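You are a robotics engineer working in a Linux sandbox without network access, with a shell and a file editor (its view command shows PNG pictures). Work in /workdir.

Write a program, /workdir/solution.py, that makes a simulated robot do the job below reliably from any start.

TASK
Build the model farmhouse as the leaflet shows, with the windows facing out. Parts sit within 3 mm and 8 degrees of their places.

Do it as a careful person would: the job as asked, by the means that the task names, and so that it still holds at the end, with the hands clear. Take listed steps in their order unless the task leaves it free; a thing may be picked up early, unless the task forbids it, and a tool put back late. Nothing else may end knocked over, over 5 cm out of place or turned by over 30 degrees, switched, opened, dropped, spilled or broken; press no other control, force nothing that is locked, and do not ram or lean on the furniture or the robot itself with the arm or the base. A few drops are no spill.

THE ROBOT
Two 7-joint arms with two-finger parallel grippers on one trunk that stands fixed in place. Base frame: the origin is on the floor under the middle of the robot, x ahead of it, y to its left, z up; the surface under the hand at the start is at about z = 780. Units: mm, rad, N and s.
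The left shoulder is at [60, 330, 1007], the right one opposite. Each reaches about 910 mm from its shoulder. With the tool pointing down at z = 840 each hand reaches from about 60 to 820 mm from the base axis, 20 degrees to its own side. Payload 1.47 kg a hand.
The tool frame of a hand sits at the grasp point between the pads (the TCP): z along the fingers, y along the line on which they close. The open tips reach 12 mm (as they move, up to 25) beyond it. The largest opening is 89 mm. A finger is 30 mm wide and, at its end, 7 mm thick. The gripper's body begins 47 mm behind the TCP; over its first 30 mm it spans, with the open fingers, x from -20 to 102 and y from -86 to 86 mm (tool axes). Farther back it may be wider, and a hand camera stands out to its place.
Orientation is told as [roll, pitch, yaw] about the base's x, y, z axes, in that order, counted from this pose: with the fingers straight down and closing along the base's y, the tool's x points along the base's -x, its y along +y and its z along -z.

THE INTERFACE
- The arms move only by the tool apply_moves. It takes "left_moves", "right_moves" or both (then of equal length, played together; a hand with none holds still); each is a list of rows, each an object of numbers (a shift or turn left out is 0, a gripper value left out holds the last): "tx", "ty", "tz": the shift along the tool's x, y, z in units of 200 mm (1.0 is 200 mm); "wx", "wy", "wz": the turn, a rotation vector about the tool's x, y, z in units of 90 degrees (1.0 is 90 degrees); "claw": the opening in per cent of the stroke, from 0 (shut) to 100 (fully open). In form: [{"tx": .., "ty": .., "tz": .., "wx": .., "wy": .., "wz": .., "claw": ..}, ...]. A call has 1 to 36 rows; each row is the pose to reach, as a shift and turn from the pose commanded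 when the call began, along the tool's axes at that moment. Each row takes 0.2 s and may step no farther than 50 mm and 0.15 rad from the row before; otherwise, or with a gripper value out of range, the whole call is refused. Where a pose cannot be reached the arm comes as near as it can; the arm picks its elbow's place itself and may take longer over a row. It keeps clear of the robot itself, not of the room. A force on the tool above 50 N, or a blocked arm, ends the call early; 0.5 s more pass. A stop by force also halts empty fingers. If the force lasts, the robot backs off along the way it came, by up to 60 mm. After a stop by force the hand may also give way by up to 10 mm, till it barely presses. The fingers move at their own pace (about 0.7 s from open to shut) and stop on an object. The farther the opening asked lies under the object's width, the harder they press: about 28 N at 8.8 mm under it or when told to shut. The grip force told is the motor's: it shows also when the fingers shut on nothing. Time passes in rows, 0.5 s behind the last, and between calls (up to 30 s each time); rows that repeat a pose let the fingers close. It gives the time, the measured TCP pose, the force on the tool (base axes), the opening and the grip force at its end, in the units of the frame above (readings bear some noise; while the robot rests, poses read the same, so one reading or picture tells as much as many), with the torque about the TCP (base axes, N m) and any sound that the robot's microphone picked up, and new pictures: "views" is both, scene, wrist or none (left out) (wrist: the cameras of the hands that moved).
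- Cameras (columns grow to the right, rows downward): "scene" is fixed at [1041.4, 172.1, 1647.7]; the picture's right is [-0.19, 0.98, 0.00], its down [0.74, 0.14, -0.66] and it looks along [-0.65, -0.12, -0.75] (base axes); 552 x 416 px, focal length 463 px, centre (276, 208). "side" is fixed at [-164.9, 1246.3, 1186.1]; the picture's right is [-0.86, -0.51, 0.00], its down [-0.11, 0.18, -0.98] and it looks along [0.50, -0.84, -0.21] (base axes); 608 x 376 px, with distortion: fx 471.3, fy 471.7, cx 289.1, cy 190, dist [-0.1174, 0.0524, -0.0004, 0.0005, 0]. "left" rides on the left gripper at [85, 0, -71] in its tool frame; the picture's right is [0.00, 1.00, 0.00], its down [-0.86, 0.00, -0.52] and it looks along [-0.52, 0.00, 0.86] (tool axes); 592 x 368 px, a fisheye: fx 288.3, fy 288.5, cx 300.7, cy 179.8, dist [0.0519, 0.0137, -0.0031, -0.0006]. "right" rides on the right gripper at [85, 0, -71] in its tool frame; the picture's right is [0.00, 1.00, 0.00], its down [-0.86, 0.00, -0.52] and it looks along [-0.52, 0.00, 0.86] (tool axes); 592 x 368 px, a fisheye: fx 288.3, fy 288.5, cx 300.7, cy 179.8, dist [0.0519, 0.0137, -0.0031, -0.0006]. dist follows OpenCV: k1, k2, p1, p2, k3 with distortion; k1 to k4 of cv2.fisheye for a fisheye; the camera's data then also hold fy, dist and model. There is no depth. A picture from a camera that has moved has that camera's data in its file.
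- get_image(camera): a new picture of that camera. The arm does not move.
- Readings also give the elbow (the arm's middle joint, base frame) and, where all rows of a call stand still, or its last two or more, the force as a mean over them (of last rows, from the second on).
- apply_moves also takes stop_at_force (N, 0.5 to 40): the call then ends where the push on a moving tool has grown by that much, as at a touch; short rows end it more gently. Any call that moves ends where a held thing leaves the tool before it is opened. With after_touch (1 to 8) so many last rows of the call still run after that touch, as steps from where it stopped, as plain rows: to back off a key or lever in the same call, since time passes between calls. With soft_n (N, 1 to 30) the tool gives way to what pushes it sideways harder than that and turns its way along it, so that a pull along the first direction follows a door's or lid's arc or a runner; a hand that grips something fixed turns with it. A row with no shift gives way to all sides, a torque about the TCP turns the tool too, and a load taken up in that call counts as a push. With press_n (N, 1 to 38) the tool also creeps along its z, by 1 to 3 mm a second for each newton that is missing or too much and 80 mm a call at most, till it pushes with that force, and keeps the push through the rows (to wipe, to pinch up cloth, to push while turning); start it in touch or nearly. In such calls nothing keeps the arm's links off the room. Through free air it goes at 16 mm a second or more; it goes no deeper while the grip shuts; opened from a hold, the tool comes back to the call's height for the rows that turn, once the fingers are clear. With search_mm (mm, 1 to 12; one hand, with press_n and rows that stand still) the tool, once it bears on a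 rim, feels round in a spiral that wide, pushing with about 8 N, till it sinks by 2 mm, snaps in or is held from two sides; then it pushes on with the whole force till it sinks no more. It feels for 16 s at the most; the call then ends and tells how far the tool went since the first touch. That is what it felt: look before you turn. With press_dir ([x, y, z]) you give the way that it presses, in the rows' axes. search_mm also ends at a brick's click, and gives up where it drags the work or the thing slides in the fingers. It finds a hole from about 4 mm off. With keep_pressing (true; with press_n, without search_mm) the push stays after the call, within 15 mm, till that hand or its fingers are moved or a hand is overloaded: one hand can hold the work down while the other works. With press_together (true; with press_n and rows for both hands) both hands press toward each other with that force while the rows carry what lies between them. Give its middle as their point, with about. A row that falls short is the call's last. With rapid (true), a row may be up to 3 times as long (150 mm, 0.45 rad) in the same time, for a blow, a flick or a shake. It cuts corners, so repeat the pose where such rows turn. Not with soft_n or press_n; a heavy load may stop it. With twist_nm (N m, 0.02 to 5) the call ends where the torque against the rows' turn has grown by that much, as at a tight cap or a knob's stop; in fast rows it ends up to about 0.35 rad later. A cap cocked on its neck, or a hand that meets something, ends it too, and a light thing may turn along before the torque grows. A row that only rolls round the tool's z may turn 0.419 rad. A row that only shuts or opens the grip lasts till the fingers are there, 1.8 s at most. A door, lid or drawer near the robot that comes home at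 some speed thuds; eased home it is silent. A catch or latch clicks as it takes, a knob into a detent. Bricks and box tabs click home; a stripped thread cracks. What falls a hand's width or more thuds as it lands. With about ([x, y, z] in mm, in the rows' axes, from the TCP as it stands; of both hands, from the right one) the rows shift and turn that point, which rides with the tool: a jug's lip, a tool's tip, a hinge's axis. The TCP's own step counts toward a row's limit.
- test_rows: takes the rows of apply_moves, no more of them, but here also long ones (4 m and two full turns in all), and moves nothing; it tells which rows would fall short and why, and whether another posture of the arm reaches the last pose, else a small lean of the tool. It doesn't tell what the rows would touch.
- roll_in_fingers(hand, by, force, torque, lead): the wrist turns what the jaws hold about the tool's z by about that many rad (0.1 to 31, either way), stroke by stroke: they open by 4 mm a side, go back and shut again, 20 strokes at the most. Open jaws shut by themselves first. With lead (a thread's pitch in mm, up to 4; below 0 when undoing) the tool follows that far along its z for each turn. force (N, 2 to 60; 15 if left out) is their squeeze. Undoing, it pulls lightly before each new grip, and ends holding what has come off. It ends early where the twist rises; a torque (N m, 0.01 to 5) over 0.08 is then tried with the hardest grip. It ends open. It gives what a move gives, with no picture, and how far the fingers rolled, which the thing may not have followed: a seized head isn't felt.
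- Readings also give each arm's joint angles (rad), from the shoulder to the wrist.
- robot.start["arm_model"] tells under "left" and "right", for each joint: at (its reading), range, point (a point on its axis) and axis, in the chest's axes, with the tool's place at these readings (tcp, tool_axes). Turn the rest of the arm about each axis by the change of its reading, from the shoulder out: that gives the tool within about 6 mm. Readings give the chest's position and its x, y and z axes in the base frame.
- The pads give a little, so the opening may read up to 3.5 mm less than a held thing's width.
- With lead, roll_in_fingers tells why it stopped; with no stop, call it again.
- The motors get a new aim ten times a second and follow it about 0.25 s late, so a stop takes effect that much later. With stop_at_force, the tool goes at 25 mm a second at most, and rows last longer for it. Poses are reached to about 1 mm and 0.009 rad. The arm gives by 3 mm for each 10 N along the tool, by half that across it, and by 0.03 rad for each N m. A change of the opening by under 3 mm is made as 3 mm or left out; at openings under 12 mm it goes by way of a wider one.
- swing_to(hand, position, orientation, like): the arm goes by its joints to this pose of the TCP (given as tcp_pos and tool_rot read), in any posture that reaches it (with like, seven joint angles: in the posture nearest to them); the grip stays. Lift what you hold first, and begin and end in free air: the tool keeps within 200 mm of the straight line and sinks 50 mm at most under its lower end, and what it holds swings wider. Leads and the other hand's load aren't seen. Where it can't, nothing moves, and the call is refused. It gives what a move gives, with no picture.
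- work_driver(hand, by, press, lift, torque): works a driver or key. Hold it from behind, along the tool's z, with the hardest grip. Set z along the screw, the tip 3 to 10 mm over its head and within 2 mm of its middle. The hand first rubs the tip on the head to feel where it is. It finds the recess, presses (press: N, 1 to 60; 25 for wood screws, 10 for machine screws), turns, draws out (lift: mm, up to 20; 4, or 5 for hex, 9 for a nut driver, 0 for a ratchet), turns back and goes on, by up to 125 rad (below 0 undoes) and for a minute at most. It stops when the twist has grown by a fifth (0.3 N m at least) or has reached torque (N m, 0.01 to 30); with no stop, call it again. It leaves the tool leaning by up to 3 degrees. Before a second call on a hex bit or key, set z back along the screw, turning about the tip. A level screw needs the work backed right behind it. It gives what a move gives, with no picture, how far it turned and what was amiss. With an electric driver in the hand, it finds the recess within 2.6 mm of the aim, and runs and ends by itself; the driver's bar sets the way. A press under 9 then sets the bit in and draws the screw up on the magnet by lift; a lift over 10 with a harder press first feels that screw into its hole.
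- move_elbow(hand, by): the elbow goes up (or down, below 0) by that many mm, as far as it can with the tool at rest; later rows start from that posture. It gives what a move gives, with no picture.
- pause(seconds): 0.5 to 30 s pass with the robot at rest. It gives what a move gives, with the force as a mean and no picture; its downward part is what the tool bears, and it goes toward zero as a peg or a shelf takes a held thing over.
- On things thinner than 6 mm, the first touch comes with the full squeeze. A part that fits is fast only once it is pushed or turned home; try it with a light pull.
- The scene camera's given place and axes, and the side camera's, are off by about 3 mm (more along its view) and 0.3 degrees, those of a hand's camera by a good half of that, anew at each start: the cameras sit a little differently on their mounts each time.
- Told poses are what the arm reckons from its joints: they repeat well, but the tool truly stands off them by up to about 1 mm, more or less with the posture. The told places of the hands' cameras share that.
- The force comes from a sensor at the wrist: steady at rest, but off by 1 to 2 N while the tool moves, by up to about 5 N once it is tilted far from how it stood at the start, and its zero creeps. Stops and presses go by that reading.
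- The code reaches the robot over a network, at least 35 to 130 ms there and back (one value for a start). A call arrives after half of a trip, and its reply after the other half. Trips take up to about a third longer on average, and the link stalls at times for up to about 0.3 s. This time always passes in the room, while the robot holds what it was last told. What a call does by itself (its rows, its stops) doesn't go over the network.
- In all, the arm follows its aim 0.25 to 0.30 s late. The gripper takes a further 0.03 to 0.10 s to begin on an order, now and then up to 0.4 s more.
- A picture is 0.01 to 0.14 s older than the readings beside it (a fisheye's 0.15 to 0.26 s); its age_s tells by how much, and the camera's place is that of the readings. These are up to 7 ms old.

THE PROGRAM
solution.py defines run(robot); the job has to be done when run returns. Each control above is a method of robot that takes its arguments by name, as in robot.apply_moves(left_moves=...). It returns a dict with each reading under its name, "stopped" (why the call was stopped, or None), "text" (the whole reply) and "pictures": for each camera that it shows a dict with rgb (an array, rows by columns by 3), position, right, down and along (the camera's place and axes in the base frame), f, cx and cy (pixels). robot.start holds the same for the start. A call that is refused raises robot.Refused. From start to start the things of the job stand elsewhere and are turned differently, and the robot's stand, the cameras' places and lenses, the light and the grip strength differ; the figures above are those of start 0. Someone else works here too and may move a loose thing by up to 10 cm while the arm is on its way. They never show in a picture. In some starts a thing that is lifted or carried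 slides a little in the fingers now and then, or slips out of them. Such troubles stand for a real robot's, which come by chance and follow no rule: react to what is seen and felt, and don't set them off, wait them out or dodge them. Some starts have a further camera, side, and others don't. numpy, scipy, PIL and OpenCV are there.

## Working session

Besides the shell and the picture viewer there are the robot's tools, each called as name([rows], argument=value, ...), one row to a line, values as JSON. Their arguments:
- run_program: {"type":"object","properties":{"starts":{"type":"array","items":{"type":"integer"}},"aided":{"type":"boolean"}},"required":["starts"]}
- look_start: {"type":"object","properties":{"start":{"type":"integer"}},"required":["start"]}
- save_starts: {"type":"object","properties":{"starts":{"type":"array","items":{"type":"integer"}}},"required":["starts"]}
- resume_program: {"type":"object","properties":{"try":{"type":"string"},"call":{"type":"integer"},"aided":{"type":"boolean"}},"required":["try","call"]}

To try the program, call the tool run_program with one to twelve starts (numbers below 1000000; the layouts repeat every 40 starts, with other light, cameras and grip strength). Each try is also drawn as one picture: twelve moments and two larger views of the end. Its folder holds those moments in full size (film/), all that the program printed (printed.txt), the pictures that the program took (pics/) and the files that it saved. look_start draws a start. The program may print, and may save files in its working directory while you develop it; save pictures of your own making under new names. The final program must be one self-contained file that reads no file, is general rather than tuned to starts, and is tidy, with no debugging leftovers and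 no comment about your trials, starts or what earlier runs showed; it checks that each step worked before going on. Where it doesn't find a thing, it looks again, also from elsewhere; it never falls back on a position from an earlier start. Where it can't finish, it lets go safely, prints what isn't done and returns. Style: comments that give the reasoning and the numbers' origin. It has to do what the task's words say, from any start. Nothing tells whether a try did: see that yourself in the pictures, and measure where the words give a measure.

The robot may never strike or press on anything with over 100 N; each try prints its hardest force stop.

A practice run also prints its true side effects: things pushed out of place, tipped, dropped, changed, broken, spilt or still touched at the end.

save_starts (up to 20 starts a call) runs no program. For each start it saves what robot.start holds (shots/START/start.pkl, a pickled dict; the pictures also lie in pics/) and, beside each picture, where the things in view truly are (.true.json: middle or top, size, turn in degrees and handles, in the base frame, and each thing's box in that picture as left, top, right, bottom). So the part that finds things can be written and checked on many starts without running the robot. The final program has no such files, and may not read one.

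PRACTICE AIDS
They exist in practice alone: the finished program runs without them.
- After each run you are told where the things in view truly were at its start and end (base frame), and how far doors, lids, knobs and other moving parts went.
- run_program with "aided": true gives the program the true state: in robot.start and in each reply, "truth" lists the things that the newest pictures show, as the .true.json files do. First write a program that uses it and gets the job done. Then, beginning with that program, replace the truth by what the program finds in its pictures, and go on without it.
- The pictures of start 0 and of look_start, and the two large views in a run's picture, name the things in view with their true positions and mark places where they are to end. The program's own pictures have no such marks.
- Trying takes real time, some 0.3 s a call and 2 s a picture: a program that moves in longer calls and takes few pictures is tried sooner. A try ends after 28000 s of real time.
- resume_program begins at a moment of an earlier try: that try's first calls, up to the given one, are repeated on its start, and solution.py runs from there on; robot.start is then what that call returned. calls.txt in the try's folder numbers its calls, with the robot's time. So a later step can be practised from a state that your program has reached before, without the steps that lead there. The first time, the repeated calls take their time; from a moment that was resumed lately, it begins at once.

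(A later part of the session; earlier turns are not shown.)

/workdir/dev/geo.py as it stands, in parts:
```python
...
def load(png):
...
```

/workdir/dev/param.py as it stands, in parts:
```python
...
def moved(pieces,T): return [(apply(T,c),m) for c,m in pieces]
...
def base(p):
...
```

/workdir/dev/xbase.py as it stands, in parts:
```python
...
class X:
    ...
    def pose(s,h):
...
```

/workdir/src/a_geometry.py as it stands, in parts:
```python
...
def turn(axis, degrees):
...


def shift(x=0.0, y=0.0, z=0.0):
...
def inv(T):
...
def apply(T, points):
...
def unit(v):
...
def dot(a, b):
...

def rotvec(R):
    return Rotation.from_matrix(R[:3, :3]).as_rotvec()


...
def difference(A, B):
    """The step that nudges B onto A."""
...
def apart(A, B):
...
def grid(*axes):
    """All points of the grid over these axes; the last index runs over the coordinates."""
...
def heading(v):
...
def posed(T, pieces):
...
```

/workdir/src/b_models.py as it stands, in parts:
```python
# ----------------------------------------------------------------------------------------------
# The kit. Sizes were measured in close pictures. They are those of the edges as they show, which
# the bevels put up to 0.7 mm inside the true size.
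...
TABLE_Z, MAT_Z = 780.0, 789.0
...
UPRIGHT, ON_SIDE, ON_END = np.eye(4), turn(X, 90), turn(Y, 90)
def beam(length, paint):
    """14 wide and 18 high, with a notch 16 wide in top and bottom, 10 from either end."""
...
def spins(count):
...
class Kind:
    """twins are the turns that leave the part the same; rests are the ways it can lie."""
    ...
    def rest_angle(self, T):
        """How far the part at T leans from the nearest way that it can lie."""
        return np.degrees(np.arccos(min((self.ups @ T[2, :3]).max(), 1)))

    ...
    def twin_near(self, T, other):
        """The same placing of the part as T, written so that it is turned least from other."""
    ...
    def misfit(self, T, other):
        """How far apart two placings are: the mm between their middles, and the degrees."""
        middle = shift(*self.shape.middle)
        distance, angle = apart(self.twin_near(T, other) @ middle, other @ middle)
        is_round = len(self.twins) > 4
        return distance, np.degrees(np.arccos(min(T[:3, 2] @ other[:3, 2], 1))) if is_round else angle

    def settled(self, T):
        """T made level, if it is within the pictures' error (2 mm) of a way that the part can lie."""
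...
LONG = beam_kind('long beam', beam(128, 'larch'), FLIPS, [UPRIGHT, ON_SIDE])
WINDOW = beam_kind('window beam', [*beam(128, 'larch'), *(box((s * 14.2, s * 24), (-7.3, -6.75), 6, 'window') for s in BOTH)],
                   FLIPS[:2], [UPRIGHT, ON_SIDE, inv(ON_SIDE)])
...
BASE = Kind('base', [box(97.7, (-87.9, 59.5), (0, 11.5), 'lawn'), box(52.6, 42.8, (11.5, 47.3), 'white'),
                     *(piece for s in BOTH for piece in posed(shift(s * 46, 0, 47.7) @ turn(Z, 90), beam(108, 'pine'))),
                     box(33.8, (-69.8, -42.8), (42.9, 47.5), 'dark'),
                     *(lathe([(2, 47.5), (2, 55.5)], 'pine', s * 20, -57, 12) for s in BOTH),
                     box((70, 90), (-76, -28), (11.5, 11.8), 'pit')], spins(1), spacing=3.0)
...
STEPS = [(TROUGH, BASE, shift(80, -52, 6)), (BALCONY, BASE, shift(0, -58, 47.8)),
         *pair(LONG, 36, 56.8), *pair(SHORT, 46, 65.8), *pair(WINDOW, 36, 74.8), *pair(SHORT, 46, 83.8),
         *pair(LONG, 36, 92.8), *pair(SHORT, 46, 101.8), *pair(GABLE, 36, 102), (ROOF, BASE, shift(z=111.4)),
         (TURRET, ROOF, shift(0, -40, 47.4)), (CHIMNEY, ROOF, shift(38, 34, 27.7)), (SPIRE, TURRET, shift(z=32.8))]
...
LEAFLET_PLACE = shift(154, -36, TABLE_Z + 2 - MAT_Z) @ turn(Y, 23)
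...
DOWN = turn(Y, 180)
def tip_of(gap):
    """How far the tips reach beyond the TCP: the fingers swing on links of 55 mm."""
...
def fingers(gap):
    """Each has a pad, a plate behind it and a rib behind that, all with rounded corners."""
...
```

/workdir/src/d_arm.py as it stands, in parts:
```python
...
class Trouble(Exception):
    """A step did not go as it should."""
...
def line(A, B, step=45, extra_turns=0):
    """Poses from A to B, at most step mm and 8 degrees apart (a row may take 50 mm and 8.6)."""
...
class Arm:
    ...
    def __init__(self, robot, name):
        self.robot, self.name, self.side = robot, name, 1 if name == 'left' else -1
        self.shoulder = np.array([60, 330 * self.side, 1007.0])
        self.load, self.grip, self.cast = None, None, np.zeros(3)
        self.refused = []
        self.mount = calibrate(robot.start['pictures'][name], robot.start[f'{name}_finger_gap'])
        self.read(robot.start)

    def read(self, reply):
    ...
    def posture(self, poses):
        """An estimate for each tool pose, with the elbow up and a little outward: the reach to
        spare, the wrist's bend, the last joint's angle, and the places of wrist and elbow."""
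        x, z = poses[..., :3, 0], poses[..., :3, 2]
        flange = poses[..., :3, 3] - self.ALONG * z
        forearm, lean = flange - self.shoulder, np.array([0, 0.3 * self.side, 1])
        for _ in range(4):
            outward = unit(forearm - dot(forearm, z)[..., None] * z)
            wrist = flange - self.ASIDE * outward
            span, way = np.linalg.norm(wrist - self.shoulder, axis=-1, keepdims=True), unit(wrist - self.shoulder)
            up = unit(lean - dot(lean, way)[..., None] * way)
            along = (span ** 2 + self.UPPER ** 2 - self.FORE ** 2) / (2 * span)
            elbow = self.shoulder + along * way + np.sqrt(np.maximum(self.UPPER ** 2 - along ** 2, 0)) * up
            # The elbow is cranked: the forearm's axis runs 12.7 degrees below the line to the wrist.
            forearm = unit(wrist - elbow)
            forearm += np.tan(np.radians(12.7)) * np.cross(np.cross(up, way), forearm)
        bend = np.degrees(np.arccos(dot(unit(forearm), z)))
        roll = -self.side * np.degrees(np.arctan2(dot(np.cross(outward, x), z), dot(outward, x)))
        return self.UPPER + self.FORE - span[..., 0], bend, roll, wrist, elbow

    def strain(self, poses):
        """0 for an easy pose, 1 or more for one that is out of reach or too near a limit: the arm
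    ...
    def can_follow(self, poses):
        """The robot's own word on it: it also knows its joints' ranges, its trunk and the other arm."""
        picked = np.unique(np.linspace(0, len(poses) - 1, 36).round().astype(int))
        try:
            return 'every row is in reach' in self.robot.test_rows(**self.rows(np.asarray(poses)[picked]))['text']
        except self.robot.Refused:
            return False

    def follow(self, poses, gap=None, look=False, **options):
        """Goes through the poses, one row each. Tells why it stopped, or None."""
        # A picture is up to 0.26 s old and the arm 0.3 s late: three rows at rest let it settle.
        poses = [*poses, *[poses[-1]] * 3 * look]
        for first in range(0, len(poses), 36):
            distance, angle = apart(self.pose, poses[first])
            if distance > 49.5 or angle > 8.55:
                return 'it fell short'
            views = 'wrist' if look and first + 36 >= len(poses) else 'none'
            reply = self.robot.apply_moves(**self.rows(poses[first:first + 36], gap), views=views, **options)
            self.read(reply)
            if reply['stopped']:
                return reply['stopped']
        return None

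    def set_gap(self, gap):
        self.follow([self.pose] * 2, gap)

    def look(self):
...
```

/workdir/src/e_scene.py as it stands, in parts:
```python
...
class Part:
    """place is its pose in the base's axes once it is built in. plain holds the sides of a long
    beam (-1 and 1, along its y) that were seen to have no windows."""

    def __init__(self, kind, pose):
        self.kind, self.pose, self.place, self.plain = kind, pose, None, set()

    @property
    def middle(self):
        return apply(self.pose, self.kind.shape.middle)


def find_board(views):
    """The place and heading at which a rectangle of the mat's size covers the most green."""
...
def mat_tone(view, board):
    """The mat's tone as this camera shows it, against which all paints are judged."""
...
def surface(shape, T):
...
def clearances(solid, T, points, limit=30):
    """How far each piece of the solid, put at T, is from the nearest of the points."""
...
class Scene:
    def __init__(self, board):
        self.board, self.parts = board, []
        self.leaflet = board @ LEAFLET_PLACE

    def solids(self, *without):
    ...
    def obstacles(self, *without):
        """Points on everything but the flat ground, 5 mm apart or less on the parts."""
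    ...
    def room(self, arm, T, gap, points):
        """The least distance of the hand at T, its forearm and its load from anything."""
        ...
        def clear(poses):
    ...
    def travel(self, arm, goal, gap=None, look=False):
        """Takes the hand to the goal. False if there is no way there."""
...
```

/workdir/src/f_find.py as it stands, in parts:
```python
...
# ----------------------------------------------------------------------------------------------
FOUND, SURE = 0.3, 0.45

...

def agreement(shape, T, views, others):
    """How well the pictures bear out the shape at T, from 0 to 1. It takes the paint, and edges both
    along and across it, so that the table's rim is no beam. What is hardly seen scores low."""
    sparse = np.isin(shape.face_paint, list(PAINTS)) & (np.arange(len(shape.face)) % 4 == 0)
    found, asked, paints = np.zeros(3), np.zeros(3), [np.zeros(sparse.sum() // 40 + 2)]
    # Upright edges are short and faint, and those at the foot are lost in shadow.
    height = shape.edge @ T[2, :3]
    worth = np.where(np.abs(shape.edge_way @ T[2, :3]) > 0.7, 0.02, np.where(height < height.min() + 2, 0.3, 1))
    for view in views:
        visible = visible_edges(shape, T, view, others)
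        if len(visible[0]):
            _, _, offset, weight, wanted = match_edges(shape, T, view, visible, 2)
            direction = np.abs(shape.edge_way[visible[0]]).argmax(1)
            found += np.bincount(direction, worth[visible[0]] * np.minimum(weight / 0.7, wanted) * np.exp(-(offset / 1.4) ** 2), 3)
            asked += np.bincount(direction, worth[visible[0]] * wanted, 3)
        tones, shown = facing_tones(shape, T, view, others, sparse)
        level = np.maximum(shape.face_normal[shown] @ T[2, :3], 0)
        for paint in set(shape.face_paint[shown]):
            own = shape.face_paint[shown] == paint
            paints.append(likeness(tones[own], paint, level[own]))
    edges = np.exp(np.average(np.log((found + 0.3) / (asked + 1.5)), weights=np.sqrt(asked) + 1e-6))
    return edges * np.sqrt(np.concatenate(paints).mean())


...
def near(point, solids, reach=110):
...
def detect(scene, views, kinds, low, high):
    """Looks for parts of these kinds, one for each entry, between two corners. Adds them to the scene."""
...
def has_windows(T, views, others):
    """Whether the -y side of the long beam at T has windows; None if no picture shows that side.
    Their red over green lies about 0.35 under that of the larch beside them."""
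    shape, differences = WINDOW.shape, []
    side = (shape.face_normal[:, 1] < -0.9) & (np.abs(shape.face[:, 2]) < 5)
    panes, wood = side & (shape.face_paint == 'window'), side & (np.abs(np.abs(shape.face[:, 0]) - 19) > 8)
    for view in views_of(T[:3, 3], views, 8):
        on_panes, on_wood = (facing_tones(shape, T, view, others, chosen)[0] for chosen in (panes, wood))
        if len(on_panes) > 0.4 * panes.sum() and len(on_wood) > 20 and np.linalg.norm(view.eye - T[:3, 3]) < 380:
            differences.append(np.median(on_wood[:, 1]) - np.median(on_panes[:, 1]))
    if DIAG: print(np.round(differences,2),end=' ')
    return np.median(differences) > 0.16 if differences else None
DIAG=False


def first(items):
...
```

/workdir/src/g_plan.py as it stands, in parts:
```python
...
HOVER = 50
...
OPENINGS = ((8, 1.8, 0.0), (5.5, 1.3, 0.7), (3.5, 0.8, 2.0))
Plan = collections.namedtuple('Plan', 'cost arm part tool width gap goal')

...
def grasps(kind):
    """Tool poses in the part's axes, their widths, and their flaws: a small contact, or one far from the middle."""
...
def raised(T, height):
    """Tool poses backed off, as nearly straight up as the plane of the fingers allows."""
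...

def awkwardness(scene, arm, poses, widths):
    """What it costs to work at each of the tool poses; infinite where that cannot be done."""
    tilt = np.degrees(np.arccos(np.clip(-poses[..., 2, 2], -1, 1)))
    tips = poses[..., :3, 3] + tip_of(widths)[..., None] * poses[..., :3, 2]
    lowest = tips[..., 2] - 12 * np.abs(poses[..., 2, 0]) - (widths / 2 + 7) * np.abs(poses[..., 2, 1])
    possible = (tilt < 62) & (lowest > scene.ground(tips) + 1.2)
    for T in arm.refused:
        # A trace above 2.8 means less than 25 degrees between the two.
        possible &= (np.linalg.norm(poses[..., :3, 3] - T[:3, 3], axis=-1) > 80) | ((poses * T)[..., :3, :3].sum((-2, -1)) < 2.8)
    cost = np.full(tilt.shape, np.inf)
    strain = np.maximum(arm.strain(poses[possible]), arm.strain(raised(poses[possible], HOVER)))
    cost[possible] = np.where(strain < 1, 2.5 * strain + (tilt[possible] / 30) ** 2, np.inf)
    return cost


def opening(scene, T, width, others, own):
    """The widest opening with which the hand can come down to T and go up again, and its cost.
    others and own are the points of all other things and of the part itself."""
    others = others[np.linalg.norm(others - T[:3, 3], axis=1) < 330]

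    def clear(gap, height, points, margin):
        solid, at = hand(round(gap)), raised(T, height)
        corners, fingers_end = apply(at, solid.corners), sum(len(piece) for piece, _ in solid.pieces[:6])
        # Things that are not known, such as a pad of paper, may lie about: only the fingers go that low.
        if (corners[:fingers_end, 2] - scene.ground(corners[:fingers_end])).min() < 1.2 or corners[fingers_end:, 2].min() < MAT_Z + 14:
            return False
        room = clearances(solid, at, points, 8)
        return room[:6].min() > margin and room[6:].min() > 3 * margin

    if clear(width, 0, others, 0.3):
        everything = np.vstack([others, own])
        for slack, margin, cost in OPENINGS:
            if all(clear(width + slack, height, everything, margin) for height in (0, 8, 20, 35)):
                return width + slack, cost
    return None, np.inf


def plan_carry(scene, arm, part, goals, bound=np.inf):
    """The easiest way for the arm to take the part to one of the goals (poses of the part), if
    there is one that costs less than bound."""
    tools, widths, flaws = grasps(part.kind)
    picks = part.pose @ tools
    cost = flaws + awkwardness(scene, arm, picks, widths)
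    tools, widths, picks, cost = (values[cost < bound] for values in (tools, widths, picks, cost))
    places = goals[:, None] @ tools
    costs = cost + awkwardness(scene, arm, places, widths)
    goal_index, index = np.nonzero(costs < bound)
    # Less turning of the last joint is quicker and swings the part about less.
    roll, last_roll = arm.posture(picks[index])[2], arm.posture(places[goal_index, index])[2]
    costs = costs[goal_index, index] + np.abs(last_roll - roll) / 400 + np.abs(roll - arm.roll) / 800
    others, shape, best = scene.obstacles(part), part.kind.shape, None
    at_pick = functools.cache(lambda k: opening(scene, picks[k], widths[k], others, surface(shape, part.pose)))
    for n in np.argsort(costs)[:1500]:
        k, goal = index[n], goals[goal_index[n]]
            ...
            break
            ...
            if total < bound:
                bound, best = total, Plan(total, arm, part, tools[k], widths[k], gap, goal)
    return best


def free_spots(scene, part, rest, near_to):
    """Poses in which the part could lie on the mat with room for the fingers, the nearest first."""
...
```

```bash
cd /workdir; python - <<'EOF'
p='src/f_find.py'; s=open(p).read()
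s=s.replace("    if DIAG: print(np.round(differences,2),end=' ')\n","").replace("DIAG=False\n","")
open(p,'w').write(s)
p='src/a_geometry.py'; s=open(p).read()
s=s.replace('''def rotvec(R):''','''def angle_of(cosine):
    return np.degrees(np.arccos(np.clip(cosine, -1, 1)))


def rotvec(R):''')
open(p,'w').write(s)
p='src/b_models.py'; s=open(p).read()
s=s.replace("np.degrees(np.arccos(min((self.ups @ T[2, :3]).max(), 1)))","angle_of((self.ups @ T[2, :3]).max())")
s=s.replace("np.degrees(np.arccos(min(T[:3, 2] @ other[:3, 2], 1)))","angle_of(T[:3, 2] @ other[:3, 2])")
open(p,'w').write(s)
p='src/d_arm.py'; s=open(p).read()
s=s.replace("np.degrees(np.arccos(dot(unit(forearm), z)))","angle_of(dot(unit(forearm), z))")
open(p,'w').write(s)
p='src/e_scene.py'; s=open(p).read()
s=s.replace('''    """place is its pose in the base's axes once it is built in. plain holds the sides of a long
    beam (-1 and 1, along its y) that were seen to have no windows."""

    def __init__(self, kind, pose):
        self.kind, self.pose, self.place, self.plain = kind, pose, None, set()
''','''    """unseen holds the turns that bring to -y those sides of a long beam that may yet have windows."""

    def __init__(self, kind, pose):
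        self.kind, self.pose, self.unseen = kind, pose, spins(2) if kind is LONG else []
''')
open(p,'w').write(s)

p='src/g_plan.py'; s=open(p).read()
s=s.replace("np.degrees(np.arccos(np.clip(-poses[..., 2, 2], -1, 1)))","angle_of(-poses[..., 2, 2])")
s=s.replace("arm.strain(raised(poses[possible], HOVER))","arm.strain(raised(poses[possible], HOVER / 2))")
s=s.replace("'cost arm part tool width gap goal'","'cost arm part tool lean width gap goal'")
s=s.replace('''def plan_carry(scene, arm, part, goals, bound=np.inf):
    """The easiest way for the arm to take the part to one of the goals (poses of the part), if
    there is one that costs less than bound."""
    tools, widths, flaws = grasps(part.kind)
    picks = part.pose @ tools
    cost = flaws + awkwardness(scene, arm, picks, widths)''','''def plan_carry(scene, arm, part, goals, bound=np.inf, askew=0):
    """The easiest way for the arm to take the part to one of the goals (poses of the part), if there
    is one that costs less than bound. The fingers take it askew by that many degrees, which
    reaches farther; the part comes square in them as it is lifted."""
    tools, widths, flaws = grasps(part.kind)
    lean = shift(z=18) @ turn(X, askew) @ shift(z=-18)
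    picks = part.pose @ tools @ lean
    cost = flaws + abs(askew) / 4 + awkwardness(scene, arm, picks, widths)''')
s=s.replace("Plan(total, arm, part, tools[k], widths[k], gap, goal)","Plan(total, arm, part, tools[k], lean, widths[k], gap, goal)")
s=s.replace('''def awkwardness(''','''def stand_off(arm, T):
    """Where the hand waits above T to look; drawn in toward the shoulder if the arm would be stretched."""
    above = raised(T, HOVER)
    above[:2, 3] += max(0, 12 - arm.posture(above)[0]) * unit(arm.shoulder[:2] - above[:2, 3])
    return above


def awkwardness(''')
open(p,'w').write(s)
EOF
cat > src/h_handle.py <<'EOF'


# ----------------------------------------------------------------------------------------------
# Taking a part and setting it down.
# ----------------------------------------------------------------------------------------------
# Shutting 6 mm under a part's width grips with about 20 N, some thirty times the roof's weight.
SQUEEZE = 6
# The longest pins and notches engage over 10 mm.
ENTRY = 14


def go(scene, arm, goal, gap=None):
    """Takes the hand to the goal, and gives the picture from there."""
    if not scene.travel(arm, goal, gap, look=True):
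        arm.refused.append(goal)
        raise Trouble(f'the {arm.name} arm has no way to where it is needed')
    return arm.view


def move(arm, goal, step=15, look=False):
    """A short straight move that is known to be free."""
    stopped = arm.follow(line(arm.pose, goal, step), look=look)
    if stopped:
        raise Trouble(f'the {arm.name} arm was stopped ({stopped})')
    return arm.view


def lower(arm, T, slow_from, step, beyond=0):
    """Goes down to T and a little beyond, till it feels a touch; gives how far above T it ended.
    A stop takes 0.25 s, in which rows of 1 mm add 4 N and rows of 2.5 mm add 10 N."""
    near_by = raised(T, slow_from)
    quick = line(arm.pose, near_by, 5) if apart(arm.pose, near_by)[0] > 1 else []
    arm.follow([*quick, *line(near_by, raised(T, -beyond), step)], stop_at_force=2)
    return (arm.pose[:3, 3] - T[:3, 3]) @ (raised(T, 1) - T)[:3, 3]


def confirm(scene, part, view, spread=(3, 3, 1, 1, 1, 3)):
    """Brings the part's pose up to date with a new picture. If it is not there, it is taken off the scene."""
    score, T = refine(part.kind, part.pose, [view], scene.solids(part), spread)
    if score < SEEN:
        scene.lose(part)
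        raise Trouble(f'the {part.kind.name} is no longer where it was')
    part.pose = T


def grasp(scene, plan):
    """Shuts the fingers on the part where it lies."""
    arm, part, expected = plan.arm, plan.part, plan.part.pose
    confirm(scene, part, go(scene, arm, stand_off(arm, part.pose @ plan.tool @ plan.lean), plan.gap))
    part.pose = part.kind.settled(part.pose)
    distance, angle = part.kind.misfit(part.pose, expected)
    if distance > 4 or angle > 6:
        raise Trouble(f'the {part.kind.name} lies {distance:.0f} mm and {angle:.0f} degrees from where it was')
    T = part.pose @ plan.tool @ plan.lean
    short = lower(arm, T, 25, 2.5)
    # An early touch, as on a pad of paper beside the part, does no harm if the pads still reach over it.
    tip = apply(arm.pose, [0, 0, tip_of(plan.width)])
    if short > 1.5 and not (short < 9 and apply(part.pose, part.kind.shape.corners)[:, 2].max() > tip[2] + 3.5):
        scene.lose(part)
        raise Trouble(f'the fingers met something {short:.0f} mm above their grip on the {part.kind.name}')
    arm.set_gap(plan.width - SQUEEZE)
    arm.load, arm.grip, arm.width = part, inv(raised(T, short) @ inv(plan.lean)) @ part.pose, plan.width
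    if not arm.holds():
        raise Trouble(f'the fingers missed the {part.kind.name}')


def see_load(scene, arm):
    """Measures how the load sits in the fingers. It can only slide and turn in the plane of the
    pads, and now and then it does, so the fit is also begun from several such slides."""
    shape, pads = arm.load.kind.shape, shift(z=tip_of(arm.width) - 7)

    def fitted(slide, spread, reaches):
        start = arm.pose @ pads @ slide @ inv(pads) @ arm.grip
        T = fit([(shape, UPRIGHT)], start, [arm.view], [], np.array(spread), reaches, arm.pose @ pads)
        return agreement(shape, T, [arm.view], []), T

    if not arm.holds():
        raise Trouble(f'the {arm.load.kind.name} has left the fingers')
    score, T = fitted(UPRIGHT, (1, 0.4, 1, 0.3, 1.5, 0.3), (4, 3, 2, 2))
    slid = max((fitted(shift(x, 0, z) @ turn(Y, angle), (3, 0.4, 3, 0.3, 6, 0.3), (7, 5, 3, 2, 2))
                for x, z, angle in itertools.product((0, -6, 6), (0, 5), (0, -12, 12))), key=first)
    if slid[0] > 1.12 * score:
        score, T = slid
    if score < SEEN:
        raise Trouble(f'it is not clear how the {arm.load.kind.name} sits in the fingers')
    arm.load.pose, arm.grip = T, inv(arm.pose) @ T


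def aim(scene, arm, goal):
    """The tool pose that brings the load to the goal, and the opening for letting go there."""
    T = goal @ inv(arm.grip)
    gap, _ = opening(scene, T, arm.width, scene.obstacles(arm.load), surface(arm.load.kind.shape, goal), 0.5)
    if gap is None:
        raise Trouble(f'the fingers have no room to set the {arm.load.kind.name} down as they hold it')
    return T, gap


def release(arm, gap):
    """Lets go and backs off; gives the picture from there."""
    arm.load = None
    arm.set_gap(gap)
    move(arm, raised(arm.pose, HOVER / 2), 8)
    return move(arm, stand_off(arm, raised(arm.pose, -HOVER / 2)), look=True)


def set_down(scene, arm, goal):
    """Lays the load on the mat."""
    part = arm.load
    go(scene, arm, stand_off(arm, goal @ inv(arm.grip)))
    see_load(scene, arm)
    T, gap = aim(scene, arm, goal)
    if lower(arm, T, 6, 1.2, 4) > 4:
        raise Trouble(f'something lies where the {part.kind.name} was to be set down')
    part.pose = part.kind.settled(part.pose)
    confirm(scene, part, release(arm, gap))
    part.pose = part.kind.settled(part.pose)


def insert(scene, arm, locate):
    """Sets the load into the house. locate gives its goal from a picture. The goal and the load are
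    measured in the same picture, so that the errors of arm and camera drop out."""
    part = arm.load
    for attempt in range(5):
        for _ in range(1 if attempt else 2):
            see_load(scene, arm)
            T, gap = aim(scene, arm, locate(arm.view))
            if apart(arm.pose, T)[0] > ENTRY + 5:
                move(arm, raised(T, ENTRY), 8, look=True)
        # The play is 1 mm each way. After a catch, try that much to each side in turn.
        T = shift(*(attempt > 1) * 0.8 * apply(turn(Z, 45 + 120 * attempt), X)) @ T
        move(arm, raised(T, ENTRY - 2))
        # A part that catches stands at least 4.5 mm too high.
        if lower(arm, T, ENTRY - 2, 1, 3) < 2.2 and arm.holds():
            return release(arm, gap)
        move(arm, raised(T, ENTRY), 8, look=True)
    raise Trouble(f'the {part.kind.name} catches on the way into its place')
EOF
cat > src/i_job.py <<'EOF'


# ----------------------------------------------------------------------------------------------
# The job.
# ----------------------------------------------------------------------------------------------
class Builder:
    def __init__(self, robot):
        self.arms = [Arm(robot, name) for name in ('left', 'right')]
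        self.scene = None
        # What is built so far counts as one part with the base. Of the parts that locate others, the places are kept.
        self.house, self.places = Part(BASE, None), {BASE: UPRIGHT}
        self.wanted = [kind for kind, _, _ in STEPS]

    # Looking ------------------------------------------------------------------------------------
    def begin(self):
        """Finds the board, from the start poses or else from others as high up."""
        for x, yaw in ((None, 0), (350, 90), (450, 180)):
            for arm in self.arms if x else ():
                arm.follow(line(arm.pose, shift(x, 300 * arm.side, 1150) @ turn(Z, yaw * arm.side) @ DOWN), look=True)
            board = find_board([arm.view for arm in self.arms])
            if board is not None:
                self.scene = Scene(board)
                for arm in self.arms:
                    arm.cast = mat_tone(arm.view, board)
                return
        raise Trouble('the board with the kit is not to be seen')

    def park(self, arm):
        """High up on its own side, out of the other arm's way and its pictures."""
        spot = shift(300, 430 * arm.side, 1080)
        if apart(arm.pose, spot)[0] > 30:
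            poses = spot @ np.array(spins(12)) @ DOWN
            order = np.argsort(3 * arm.strain(poses) + np.abs(arm.posture(poses)[2] - arm.roll) / 180)
            any(self.scene.travel(arm, T) for T in poses[order[:4]])

    def other(self, arm):
        return self.arms[arm is self.arms[0]]

    def view_from(self, eye, targets):
        """A picture by the nearer hand if it can, higher up if something is in the way; as a list of one or none."""
        for arm in sorted(self.arms, key=lambda arm: -arm.side * eye[1]):
            self.park(self.other(arm))
            for higher in (0, 60, 120):
                view = self.scene.look(arm, eye + higher * Z, targets)
                if view:
                    return [view]
        return []

    def missing(self):
        """The kinds that are still needed and not in the scene, largest first. Windows are told apart later."""
        def plain(kinds):
            return collections.Counter(LONG if kind is WINDOW else kind for kind in kinds)
        lacking = plain([self.house.kind, *self.wanted]) - plain(part.kind for part in self.scene.parts)
        return sorted(lacking.elements(), key=lambda kind: -kind.shape.radius)

    def find(self, views, low, high):
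        detect(self.scene, views, self.missing(), low, high)
        self.house = next((part for part in self.scene.parts if part.kind is self.house.kind), self.house)
        for part in self.scene.parts:
            self.read_sides(part, views)

    def survey(self, zigzag):
        """Looks over the whole board and the table round it, in a zigzag 235 mm up."""
        board = self.scene.board
        field = apply(board, grid(np.linspace(-140, 190, 8), np.linspace(-540, 540, 25), 0).reshape(-1, 3))
        eyes = [apply(board, [(-80, 90)[(k + zigzag) % 2], y, 235]) for k, y in enumerate(np.linspace(-490, 490, 12))]
        views = [view for eye in sorted(eyes, key=lambda eye: (eye[1] > 0, abs(eye[1])))
                 for view in self.view_from(eye, field[np.linalg.norm(field - eye, axis=1) < 340])]
        # Whatever the pictures no longer show in its place has been moved.
        self.scene.parts = [part for part in self.scene.parts
                            if refine(part.kind, part.pose, views, self.scene.solids(part))[0] > SEEN]
        self.find(views, board[:3, 3] - [170, 580, 0], board[:3, 3] + [250, 580, 0])

    def search(self):
        """Looks for what is missing: first round where things were lost, then everywhere."""
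        while self.scene.lost and self.missing():
            centre = np.array([*self.scene.lost.pop()[:2], MAT_Z])
            targets = centre + grid(*[np.linspace(-110, 110, 7)] * 2, 0).reshape(-1, 3)
            views = [view for way in ([-90, 0, 215], [50, 90, 215], [50, -90, 215]) for view in self.view_from(centre + way, targets)]
            self.find(views, centre - 150, centre + 150)
        self.scene.lost.clear()
        for zigzag in (0, 1):
            if self.missing():
                self.survey(zigzag)

    def read_sides(self, part, views):
        """Notes which sides of a long beam the pictures show plain, or that it is a window beam."""
        found = [has_windows(part.pose @ side, views, near(part.middle, self.scene.solids(part))) for side in part.unseen]
        if any(found):
            part.kind, part.pose, part.unseen = WINDOW, part.pose @ part.unseen[found.index(True)], []
        else:
            part.unseen = [side for side, windows in zip(part.unseen, found) if windows is None]

    def candidates(self, kind):
        """The loose parts that are surely of this kind; if need be, after a look at more sides of the long beams."""
        def sure():
            windows_known = sum(part.kind is WINDOW for part in self.scene.parts) >= self.wanted.count(WINDOW)
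            return [part for part in self.scene.parts if part.kind is kind and (windows_known or not part.unseen)]

        for part in [part for part in self.scene.parts if part.unseen and kind in (LONG, WINDOW)]:
            for side, (out, up) in itertools.product(part.unseen, ((110, 170), (75, 150))):
                normal = -(part.pose @ side)[:3, 1]
                if not sure() and any(side is other for other in part.unseen) and normal[2] > -0.3:
                    self.read_sides(part, self.view_from(part.middle + out * normal * [1, 1, 0] + up * Z, part.middle[None]))
        return sure()

    def locate(self, parent, view):
        """Brings the house up to date with a picture, and gives the pose of the part in it that locates the next."""
        confirm(self.scene, self.house, view, (2, 2, 1.5, 0.3, 0.3, 1))
        if parent is not BASE:
            loads = [(arm.load.kind.shape, arm.load.pose) for arm in self.arms if arm.load]
            T = fit([(parent.shape, UPRIGHT)], self.house.pose @ self.places[parent], [view], loads,
                    np.array([1, 1, 0.2, 0.3, 0.3, 0.6]), (3, 2, 2))
            return T
        return self.house.pose

    # Carrying -----------------------------------------------------------------------------------
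    def best_plan(self, parts, goals, bound=np.inf, askew=(0,)):
        best = None
        for part, arm, angle in itertools.product(parts, self.arms, askew):
            # Changing hands takes a few seconds.
            change = 0.5 * (arm.pose[2, 3] > self.other(arm).pose[2, 3])
            plan = plan_carry(self.scene, arm, part, goals, bound - change, angle)
            if plan:
                best, bound = plan._replace(cost=plan.cost + change), plan.cost + change
        return best

    def take(self, plan):
        self.park(self.other(plan.arm))
        grasp(self.scene, plan)
        move(plan.arm, stand_off(plan.arm, plan.arm.pose))

    def fit_in(self, plan, parent, place):
        """Carries the load to the house, sets it in, and checks that it sits there."""
        arm, part = plan.arm, plan.part
        as_held = place @ part.kind.twins[np.argmin([apart(plan.goal, T)[1] for T in self.goals(part.kind, parent, place)])]
        go(self.scene, arm, stand_off(arm, plan.goal @ inv(arm.grip)))
        view = insert(self.scene, arm, lambda view: self.locate(parent, view) @ as_held)
        goal = self.locate(parent, view) @ as_held
        confirm(self.scene, part, view, (2, 2, 2, 2, 2, 3))
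        distance, angle = part.kind.misfit(part.pose, goal)
        if distance > 2.2 or angle > 5:
            raise Trouble(f'the {part.kind.name} sits {distance:.1f} mm and {angle:.0f} degrees off its place')
        self.places[part.kind] = inv(self.house.pose) @ goal @ inv(as_held) @ place
        pieces = self.house.kind.shape.pieces + posed(self.places[part.kind], part.kind.shape.pieces)
        self.house.kind = Kind('house', pieces, spins(1), spacing=3.0)
        self.scene.parts.remove(part)
        self.wanted.remove(part.kind)

    def goals(self, kind, parent, place):
        return self.house.pose @ self.places[parent] @ place @ kind.twins

    def plan_stage(self, part, goals, bound, askew=(0,)):
        """A plan that lays the part upright on the mat, from where it goes to the goals for less than bound."""
        best, start = None, part.pose
        for spot in itertools.islice(free_spots(self.scene, part, UPRIGHT, (self.house.middle + [400, 0, 0]) / 2), 12):
            part.pose = spot
            onward = self.best_plan([part], goals, bound)
            part.pose = start
            plan = onward and self.best_plan([part], spot @ np.array(spins(2))[:, None] @ part.kind.twins[None, 0] if False else both_ways(part.kind, spot), 3 * (bound - onward.cost), askew)
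            if plan:
                best, bound = plan, onward.cost + plan.cost / 3
                if bound < 2:
                    break
        return best

    def advance(self, kind, parent, place):
        """One move toward having a part of this kind in this place. True when it is there."""
        if self.missing():
            self.search()
        if self.house not in self.scene.parts:
            raise Trouble('the house is not to be seen')
        parts, goals = self.candidates(kind), self.goals(kind, parent, place)
        direct = self.best_plan(parts, goals)
        if not direct or direct.cost > 4:
            for part in parts:
                staged = self.plan_stage(part, goals, direct.cost - 1 if direct else 30)
                if staged:
                    self.take(staged)
                    set_down(self.scene, staged.arm, staged.goal)
                    return False
        if direct:
            self.take(direct)
            self.fit_in(direct, parent, place)
            return True
        raise Trouble(f'no way was found to bring a {kind.name} to its place')

    def recover(self):
        """After trouble: lays down what a hand still holds, and lifts the hands clear."""
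        for arm in self.arms:
            if arm.load and not arm.holds():
                self.scene.lose(arm.load)
                arm.load = None
                arm.set_gap(arm.width + 8)
            if self.scene.room(arm, arm.pose, arm.gap, self.scene.obstacles(arm.load)) < 20:
                arm.follow(line(arm.pose, stand_off(arm, arm.pose), 8))
            if arm.load:
                for spot in itertools.islice(free_spots(self.scene, arm.load, UPRIGHT, arm.load.middle), 12):
                    for goal in both_ways(arm.load.kind, spot):
                        if arm.load and awkwardness(self.scene, arm, goal[None] @ inv(arm.grip), np.array([arm.width]))[0] < 5:
                            set_down(self.scene, arm, goal)

    def build(self):
        self.begin()
        for kind, parent, place in STEPS:
            for _ in range(8):
                try:
                    if self.advance(kind, parent, place):
                        break
                except Trouble as trouble:
                    print(trouble)
                    self.recover()
            else:
                raise Trouble(f'the {kind.name} could not be set in')


def both_ways(kind, T):
    middle = shift(*apply(T, kind.shape.middle))
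    poses = [middle @ spin @ inv(middle) @ T @ twin for spin in spins(2) for twin in kind.twins]
    return np.array([U for k, U in enumerate(poses) if all(apart(U, V)[1] > 1 for V in poses[:k])])


def run(robot):
    cv2.setNumThreads(1)
    builder = Builder(robot)
    try:
        builder.build()
    except Trouble as trouble:
        print(f'Not done: {trouble}. Still to be set in: {", ".join(kind.name for kind in builder.wanted)}.')
    for arm in builder.arms:
        builder.park(arm)
EOF
python - <<'EOF'
p='/workdir/src/i_job.py'; s=open(p).read()
s=s.replace("spot @ np.array(spins(2))[:, None] @ part.kind.twins[None, 0] if False else both_ways(part.kind, spot)","both_ways(part.kind, spot)")
open(p,'w').write(s)
p='/workdir/src/g_plan.py'; s=open(p).read()
s=s.replace("def opening(scene, T, width, others, own):","def opening(scene, T, width, others, own, leeway=0):")
s=s.replace("others and own are the points of all other things and of the part itself.\"\"\"","others and own are the points of all other things and of the part itself. leeway is added to all clearances.\"\"\"")
s=s.replace(".min() < 1.2 or corners[fingers_end:, 2].min() < MAT_Z + 14:",".min() + leeway < 1.2 or corners[fingers_end:, 2].min() + leeway < MAT_Z + 14:")
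s=s.replace("room = clearances(solid, at, points, 8)","room = clearances(solid, at, points, 8) + leeway")
open(p,'w').write(s)
p='/workdir/src/h_handle.py'; s=open(p).read()
s=s.replace("surface(arm.load.kind.shape, goal), 0.5)","surface(arm.load.kind.shape, goal), 1)")
open(p,'w').write(s)
p='/workdir/src/f_find.py'; s=open(p).read()
s=s.replace("FOUND, SURE = 0.3, 0.45","SEEN, FOUND, SURE = 0.22, 0.3, 0.45")
open(p,'w').write(s)
p='/workdir/src/e_scene.py'; s=open(p).read()
s=s.replace('''        self.board, self.parts = board, []
        self.leaflet = board @ LEAFLET_PLACE
''','''        self.board, self.parts, self.lost = board, [], []
        self.leaflet = board @ LEAFLET_PLACE

    def lose(self, part):
        """Forgets a part, but not where to look for it."""
        self.parts.remove(part)
        self.lost.append(part.middle)
''')
open(p,'w').write(s)
p='/workdir/src/d_arm.py'; s=open(p).read()
s=s.replace("self.load, self.grip, self.cast = None, None, np.zeros(3)\n        self.refused = []","self.load, self.grip, self.width = None, None, None\n        self.cast, self.refused = np.zeros(3), []")
s=s.replace('''    def set_gap(self, gap):''','''    def holds(self):
        return abs(self.gap - self.width) < 3

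    def set_gap(self, gap):''')
open(p,'w').write(s)
EOF
cat > dev/diag.py <<'EOF'


# ---- practice diagnostics (never part of the final file) ----
import pickle, time, sys
_LOG = []; _T0 = time.time(); _NOW = [0.0, 0]
def _say(*a): print('[%4.0f|%3d]' % tuple(_NOW), *a, flush=True)
def _r(v, n=1): return ' '.join('%.*f' % (n, x) for x in np.ravel(v))
def _d(A, B):
    s = difference(A, B); return _r(s[:3]) + ' / ' + _r(np.degrees(s[3:]))
def _wrap(name, before=None, after=None, owner=None):
    space = globals() if owner is None else None
    f = space[name] if space else getattr(owner, name)
    def g(*a, **k):
        c = before(*a, **k) if before else None
        r = f(*a, **k)
        if after: after(c, r, *a, **k)
        return r
    if space: space[name] = g
    else: setattr(owner, name, g)
_SC = [0]
_wrap('agreement', after=lambda c, r, *a, **k: _SC.__setitem__(0, r))
_ref = refine
def refine(*a, **k):
    r = _ref(*a, **k); _SC[0] = r[0]; return r
_conf = confirm
def confirm(scene, part, view, *a):
    P = part.pose; _keep(scene, view, 'confirm', part)
    try: _conf(scene, part, view, *a)
    finally: _say('  confirm', part.kind.name, '%.2f' % _SC[0], _d(part.pose @ shift(*part.kind.shape.middle), P @ shift(*part.kind.shape.middle)))
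_sl = see_load
def see_load(scene, arm):
    G = arm.grip; _keep(scene, arm.view, 'load', arm.load)
    try: _sl(scene, arm)
    finally: _say('  load %.2f' % agreement(arm.load.kind.shape, arm.load.pose, [arm.view], []), _d(arm.grip @ shift(*arm.load.kind.shape.middle), G @ shift(*arm.load.kind.shape.middle)), 'gap', arm.gap)
def _keep(scene, view, what, part):
    _LOG.append(dict(call=_NOW[1], what=what, pic=view._pic, pose=view.pose, cast=view.cast, hand=[(view._gap, T) for _, T in view.blockers], board=scene.board,
                     parts=[(p.kind.name, p.pose, p.kind.shape.pieces if p.kind.name in ('house', 'hand') else None) for p in scene.parts], index=scene.parts.index(part) if part in scene.parts else None))
def _after_read(c, r, self, reply):
    if self.view:
        p = reply['pictures'][self.name]; self.view._gap = self.gap
        self.view._pic = {**{k: p[k] for k in ('f', 'fy', 'cx', 'cy', 'dist')}, 'rgb': cv2.imencode('.png', np.asarray(p['rgb']))[1]}
_wrap('read', after=_after_read, owner=Arm)
_wrap('lower', after=lambda c, r, arm, T, *a: _say('  lower %.1f' % r, 'off', _d(arm.pose, raised(T, r)), 'F', _r(arm.force), _LAST[0]))
def _plan(p):
    T = p.part.pose @ p.tool @ p.lean; U = p.goal @ p.tool
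    return '%s %s at %s cost %.1f gap %.0f tilt %.0f/%.0f lean %.0f tip %s -> %s' % (p.arm.name, p.part.kind.name, _r(p.part.middle, 0), p.cost, p.gap, angle_of(-T[2, 2]), angle_of(-U[2, 2]), apart(p.lean, UPRIGHT)[1], _r(apply(p.tool, [0, 0, tip_of(p.width)]), 0), _r(p.goal[:3, 3], 0))
_wrap('grasp', before=lambda scene, plan: _say('GRASP', _plan(plan), 'real %.0f' % (time.time() - _T0)))
_wrap('find', after=lambda c, r, self, views, *a: (_say('FIND', len(views), 'views; missing', [k.name for k in self.missing()]), [_keep(self.scene, v, 'find', None) for v in views]), owner=Builder)
_wrap('fit_in', after=lambda c, r, self, plan, parent, place: _say('PLACED', plan.part.kind.name, 'seen off by', _d(inv(self.house.pose) @ plan.part.kind.twin_near(plan.part.pose, self.house.pose @ self.places[plan.part.kind]), self.places[plan.part.kind]), 'house', _r(self.house.pose[:3, 3]), _r(heading(self.house.pose[:3, 0]))), owner=Builder)
_LAST = [None]
_run = run
def run(robot):
    for name in ('apply_moves', 'test_rows', 'swing_to', 'pause', 'move_elbow'):
        def g(_f=getattr(robot, name), _n=name, **k):
            r = _f(**k); _NOW[1] += 1
            if 'time_s' in r: _NOW[0] = r['time_s']
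            if _n == 'apply_moves':
                _LAST[0] = r['stopped']
                if r['stopped'] and 'stop_at_force' not in k: _say('  STOPPED', r['stopped'])
            if _n == 'test_rows' and 'every row is in reach' not in r['text']: _say('  test_rows:', r['text'][:230].replace('\n', ' '))
            return r
        setattr(robot, name, g)
    try: _run(robot)
    finally:
        _say('END real %.0f' % (time.time() - _T0)); pickle.dump(_LOG, open('log.pkl', 'wb'))
EOF
cat > build.sh <<'EOF'
cd /workdir; cat src/[a-z]_*.py > solution.py; if [ "$1" = diag ]; then cat dev/diag.py >> solution.py; fi; python -c "import solution" && wc -l solution.py
EOF
bash build.sh diag
```

```text
1617 solution.py
```

run_program(starts=[0,13])

```text
start 0: the program crashed; ended at 105 s after 42 calls; force stops 0; side effects: none; picture: runs/011_start0/film.png
truly, at the start (base frame, mm): farmhouse base middle [447.0, 55.0, 817.0], turned -90.0 degrees; model balcony middle [387.0, -96.0, 800.0], turned 119.0 degrees; model water trough middle [317.0, 23.0, 798.0], turned 38.0 degrees; long beam middle [369.0, 487.0, 798.0], turned 4.0 degrees; long beam middle [357.0, 448.0, 798.0], turned 0.0 degrees; short beam middle [358.0, 325.0, 798.0], turned 0.0 degrees; short beam middle [358.0, 284.0, 798.0], turned 0.0 degrees; window beam middle [467.0, 440.0, 798.0], turned -90.0 degrees; window beam middle [467.0, 275.0, 798.0], turned -90.0 degrees; short beam middle [358.0, 243.0, 798.0], turned 0.0 degrees; short beam middle [358.0, 202.0, 798.0], turned 0.0 degrees; long beam middle [357.0, 407.0, 798.0], turned 0.0 degrees; long beam middle [358.0, 366.0, 798.0], turned 0.0 degrees; short beam middle [555.0, 484.0, 798.0], turned -164.0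 degrees; short beam middle [548.0, 309.0, 798.0], turned -66.0 degrees; model gable middle [313.0, -321.0, 809.0], turned -90.0 degrees
truly, at the end (base frame, mm): farmhouse base middle [447.0, 55.0, 817.0], turned -90.0 degrees; model balcony middle [387.0, -96.0, 800.0], turned 119.0 degrees; model water trough middle [326.0, -19.0, 798.0], turned 0.0 degrees; long beam middle [369.0, 487.0, 798.0], turned 4.0 degrees; long beam middle [357.0, 448.0, 798.0], turned 0.0 degrees; short beam middle [358.0, 325.0, 798.0], turned 0.0 degrees; short beam middle [358.0, 284.0, 798.0], turned 0.0 degrees; window beam middle [467.0, 440.0, 798.0], turned -90.0 degrees; window beam middle [467.0, 275.0, 798.0], turned -90.0 degrees; short beam middle [358.0, 243.0, 798.0], turned 0.0 degrees; short beam middle [358.0, 202.0, 798.0], turned 0.0 degrees; long beam middle [357.0, 407.0, 798.0], turned 0.0 degrees; long beam middle [358.0, 366.0, 798.0], turned 0.0 degrees; short beam middle [555.0, 484.0, 798.0], turned -164.0 degrees; short beam middle [548.0, 309.0, 798.0], turned -66.0 degrees; model gable middle [313.0, -321.0, 809.0], turned -90.0 degrees
[  46| 28] FIND 12 views; missing []
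[  46| 28] GRASP left trough at 317 24 798 cost 0.5 gap 54 tilt 0/0 lean 0 tip -4 0 6 -> 410 -25 796 real 71
[  80| 30]   confirm trough 0.62 -0.8 -0.7 0.3 / -0.1 -0.4 0.4
[  84| 31]   lower -0.5 off 0.4 0.2 0.0 / 0.1 -0.1 -0.4 F -0.2 0.3 0.2 None
[  90| 35]   load 0.43 -0.8 -0.3 1.1 / -0.0 9.1 0.1 gap 46.1
[  90| 35]   confirm base 0.68 -1.1 -0.9 0.3 / 0.1 -0.1 -0.0
the fingers have no room to set the trough down as they hold it
[  96| 38]   load 0.35 0.2 0.2 -0.4 / -0.0 -10.6 -0.0 gap 46.1
[ 100| 39]   lower -0.6 off 0.4 -0.5 0.0 / 0.1 -0.0 -0.0 F 0.1 0.5 0.3 stopped in row 17 (left hand): the force on the tool changed by as much as was asked; the commanded pose now lies on the row's line, as far along as the tool got
[ 105| 42]   confirm trough 0.56 -1.5 -0.1 0.6 / -0.1 0.5 -0.1
[ 105| 42] END real 132
Traceback (most recent call last):
  File "solution.py", line 1529, in build
    if self.advance(kind, parent, place):
       ~~~~~~~~~~~~^^^^^^^^^^^^^^^^^^^^^
  File "solution.py", line 1505, in advance
    self.fit_in(direct, parent, place)
    ~~~~~~~~~~~^^^^^^^^^^^^^^^^^^^^^^^
  File "solution.py", line 1567, in g
    r = f(*a, **k)
  File "solution.py", line 1459, in fit_in
    view = insert(self.scene, arm, lambda view: self.locate(parent, view) @ as_held)
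  File "solution.py", line 1311, in insert
    T, gap = aim(scene, arm, locate(arm.view))
             ~~~^^^^^^^^^^^^^^^^^^^^^^^^^^^^^^
  File "solution.py", line 1279, in aim
    raise Trouble(f'the fingers have no room to set the {arm.load.kind.name} down as they hold it')
<run_path>.Trouble: the fingers have no room to set the trough down as they hold it

During handling of the above exception, another exception occurred:

Traceback (most recent call last):
  File "solution.py", line 1615, in run
    try: _run(robot)
         ~~~~^^^^^^^
  File "solution.py", line 1548, in run
    builder.build()
    ~~~~~~~~~~~~~^^
  File "solution.py", line 1533, in build
    self.recover()
    ~~~~~~~~~~~~^^
  File "solution.py", line 1520, in recover
    for goal in both_ways(arm.load.kind, spot):
                          ^^^^^^^^^^^^^
AttributeError: 'NoneType' object has no attribute 'kind'

start 13: the program crashed; ended at 121 s after 52 calls; force stops 0; side effects: none; picture: runs/011_start13/film.png
truly, at the start (base frame, mm): farmhouse base middle [551.0, -150.0, 817.0], turned -90.0 degrees; model balcony middle [425.0, -335.0, 800.0], turned -90.0 degrees; model water trough middle [490.0, -312.0, 798.0], turned 57.0 degrees; long beam middle [447.0, 291.0, 798.0], turned -166.0 degrees; long beam middle [642.0, 263.0, 798.0], turned -124.0 degrees; short beam middle [462.0, 121.0, 798.0], turned 0.0 degrees; short beam middle [462.0, 80.0, 798.0], turned 0.0 degrees; window beam middle [571.0, 235.0, 798.0], turned -90.0 degrees; window beam middle [571.0, 70.0, 798.0], turned -90.0 degrees; short beam middle [443.0, 12.0, 798.0], turned 179.0 degrees; short beam middle [426.0, -177.0, 798.0], turned 123.0 degrees; long beam middle [465.0, 243.0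, 798.0], turned -3.0 degrees; long beam middle [462.0, 162.0, 798.0], turned 0.0 degrees; short beam middle [647.0, 151.0, 798.0], turned 174.0 degrees; short beam middle [620.0, 70.0, 798.0], turned -90.0 degrees; model gable middle [415.0, -525.0, 809.0], turned -90.0 degrees
truly, at the end (base frame, mm): farmhouse base middle [551.0, -150.0, 817.0], turned -90.0 degrees; model balcony middle [425.0, -335.0, 800.0], turned -90.0 degrees; model water trough middle [520.0, -300.0, 798.0], turned 60.0 degrees; long beam middle [447.0, 291.0, 798.0], turned -166.0 degrees; long beam middle [642.0, 263.0, 798.0], turned -124.0 degrees; short beam middle [462.0, 121.0, 798.0], turned 0.0 degrees; short beam middle [462.0, 80.0, 798.0], turned 0.0 degrees; window beam middle [571.0, 235.0, 798.0], turned -90.0 degrees; window beam middle [571.0, 70.0, 798.0], turned -90.0 degrees; short beam middle [443.0, 12.0, 798.0], turned 179.0 degrees; short beam middle [426.0, -177.0, 798.0], turned 123.0 degrees; long beam middle [465.0, 243.0, 798.0], turned -3.0 degrees; long beam middle [462.0, 162.0, 798.0], turned 0.0 degrees; short beam middle [647.0, 151.0, 798.0], turned 174.0 degrees; short beam middle [620.0, 70.0, 798.0], turned -90.0 degrees; model gable middle [415.0, -525.0, 809.0], turned -90.0 degrees
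0 0.0 0.0 0.0 / 0.0 0.0 0.0
the trough is no longer where it was
[  95| 38] FIND 3 views; missing []
[  95| 38] GRASP right trough at 576 -313 798 cost 0.5 gap 54 tilt 0/0 lean 0 tip 4 0 6 -> 513 -231 795 real 118
[ 100| 40]   confirm trough 0.54 0.2 -0.1 0.9 / -0.6 0.6 0.3
[ 103| 41]   lower -0.3 off -0.1 -0.2 0.0 / -0.0 0.0 0.3 F -0.1 0.3 -0.3 None
[ 108| 45]   load 0.45 -0.4 0.1 0.7 / -0.1 10.2 0.1 gap 45.9
[ 108| 45]   confirm base 0.72 -0.5 0.8 0.2 / -0.1 -0.2 0.1
the fingers have no room to set the trough down as they hold it
[ 113| 48]   load 0.45 -0.4 -0.1 0.4 / -0.0 0.1 0.0 gap 45.9
[ 117| 49]   lower 0.3 off 0.4 0.5 -0.0 / -0.0 0.0 0.1 F 0.1 0.2 0.4 stopped in row 16 (right hand): the force on the tool changed by as much as was asked; the commanded pose now lies on the row's line, as far along as the tool got
[ 121| 52]   confirm trough 0.50 0.2 -0.2 -0.1 / -0.5 0.5 -0.4
[ 121| 52] END real 153
Traceback (most recent call last):
  File "solution.py", line 1529, in build
    if self.advance(kind, parent, place):
       ~~~~~~~~~~~~^^^^^^^^^^^^^^^^^^^^^
  File "solution.py", line 1505, in advance
    self.fit_in(direct, parent, place)
    ~~~~~~~~~~~^^^^^^^^^^^^^^^^^^^^^^^
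  File "solution.py", line 1567, in g
    r = f(*a, **k)
  File "solution.py", line 1459, in fit_in
    view = insert(self.scene, arm, lambda view: self.locate(parent, view) @ as_held)
  File "solution.py", line 1311, in insert
    T, gap = aim(scene, arm, locate(arm.view))
             ~~~^^^^^^^^^^^^^^^^^^^^^^^^^^^^^^
  File "solution.py", line 1279, in aim
    raise Trouble(f'the fingers have no room to set the {arm.load.kind.name} down as they hold it')
<run_path>.Trouble: the fingers have no room to set the trough down as they hold it

During handling of the above exception, another exception occurred:

Traceback (most recent call last):
  File "solution.py", line 1615, in run
    try: _run(robot)
         ~~~~^^^^^^^
  File "solution.py", line 1548, in run
    builder.build()
    ~~~~~~~~~~~~~^^
  File "solution.py", line 1533, in build
    self.recover()
    ~~~~~~~~~~~~^^
  File "solution.py", line 1520, in recover
    for goal in both_ways(arm.load.kind, spot):
                          ^^^^^^^^^^^^^
AttributeError: 'NoneType' object has no attribute 'kind'
```

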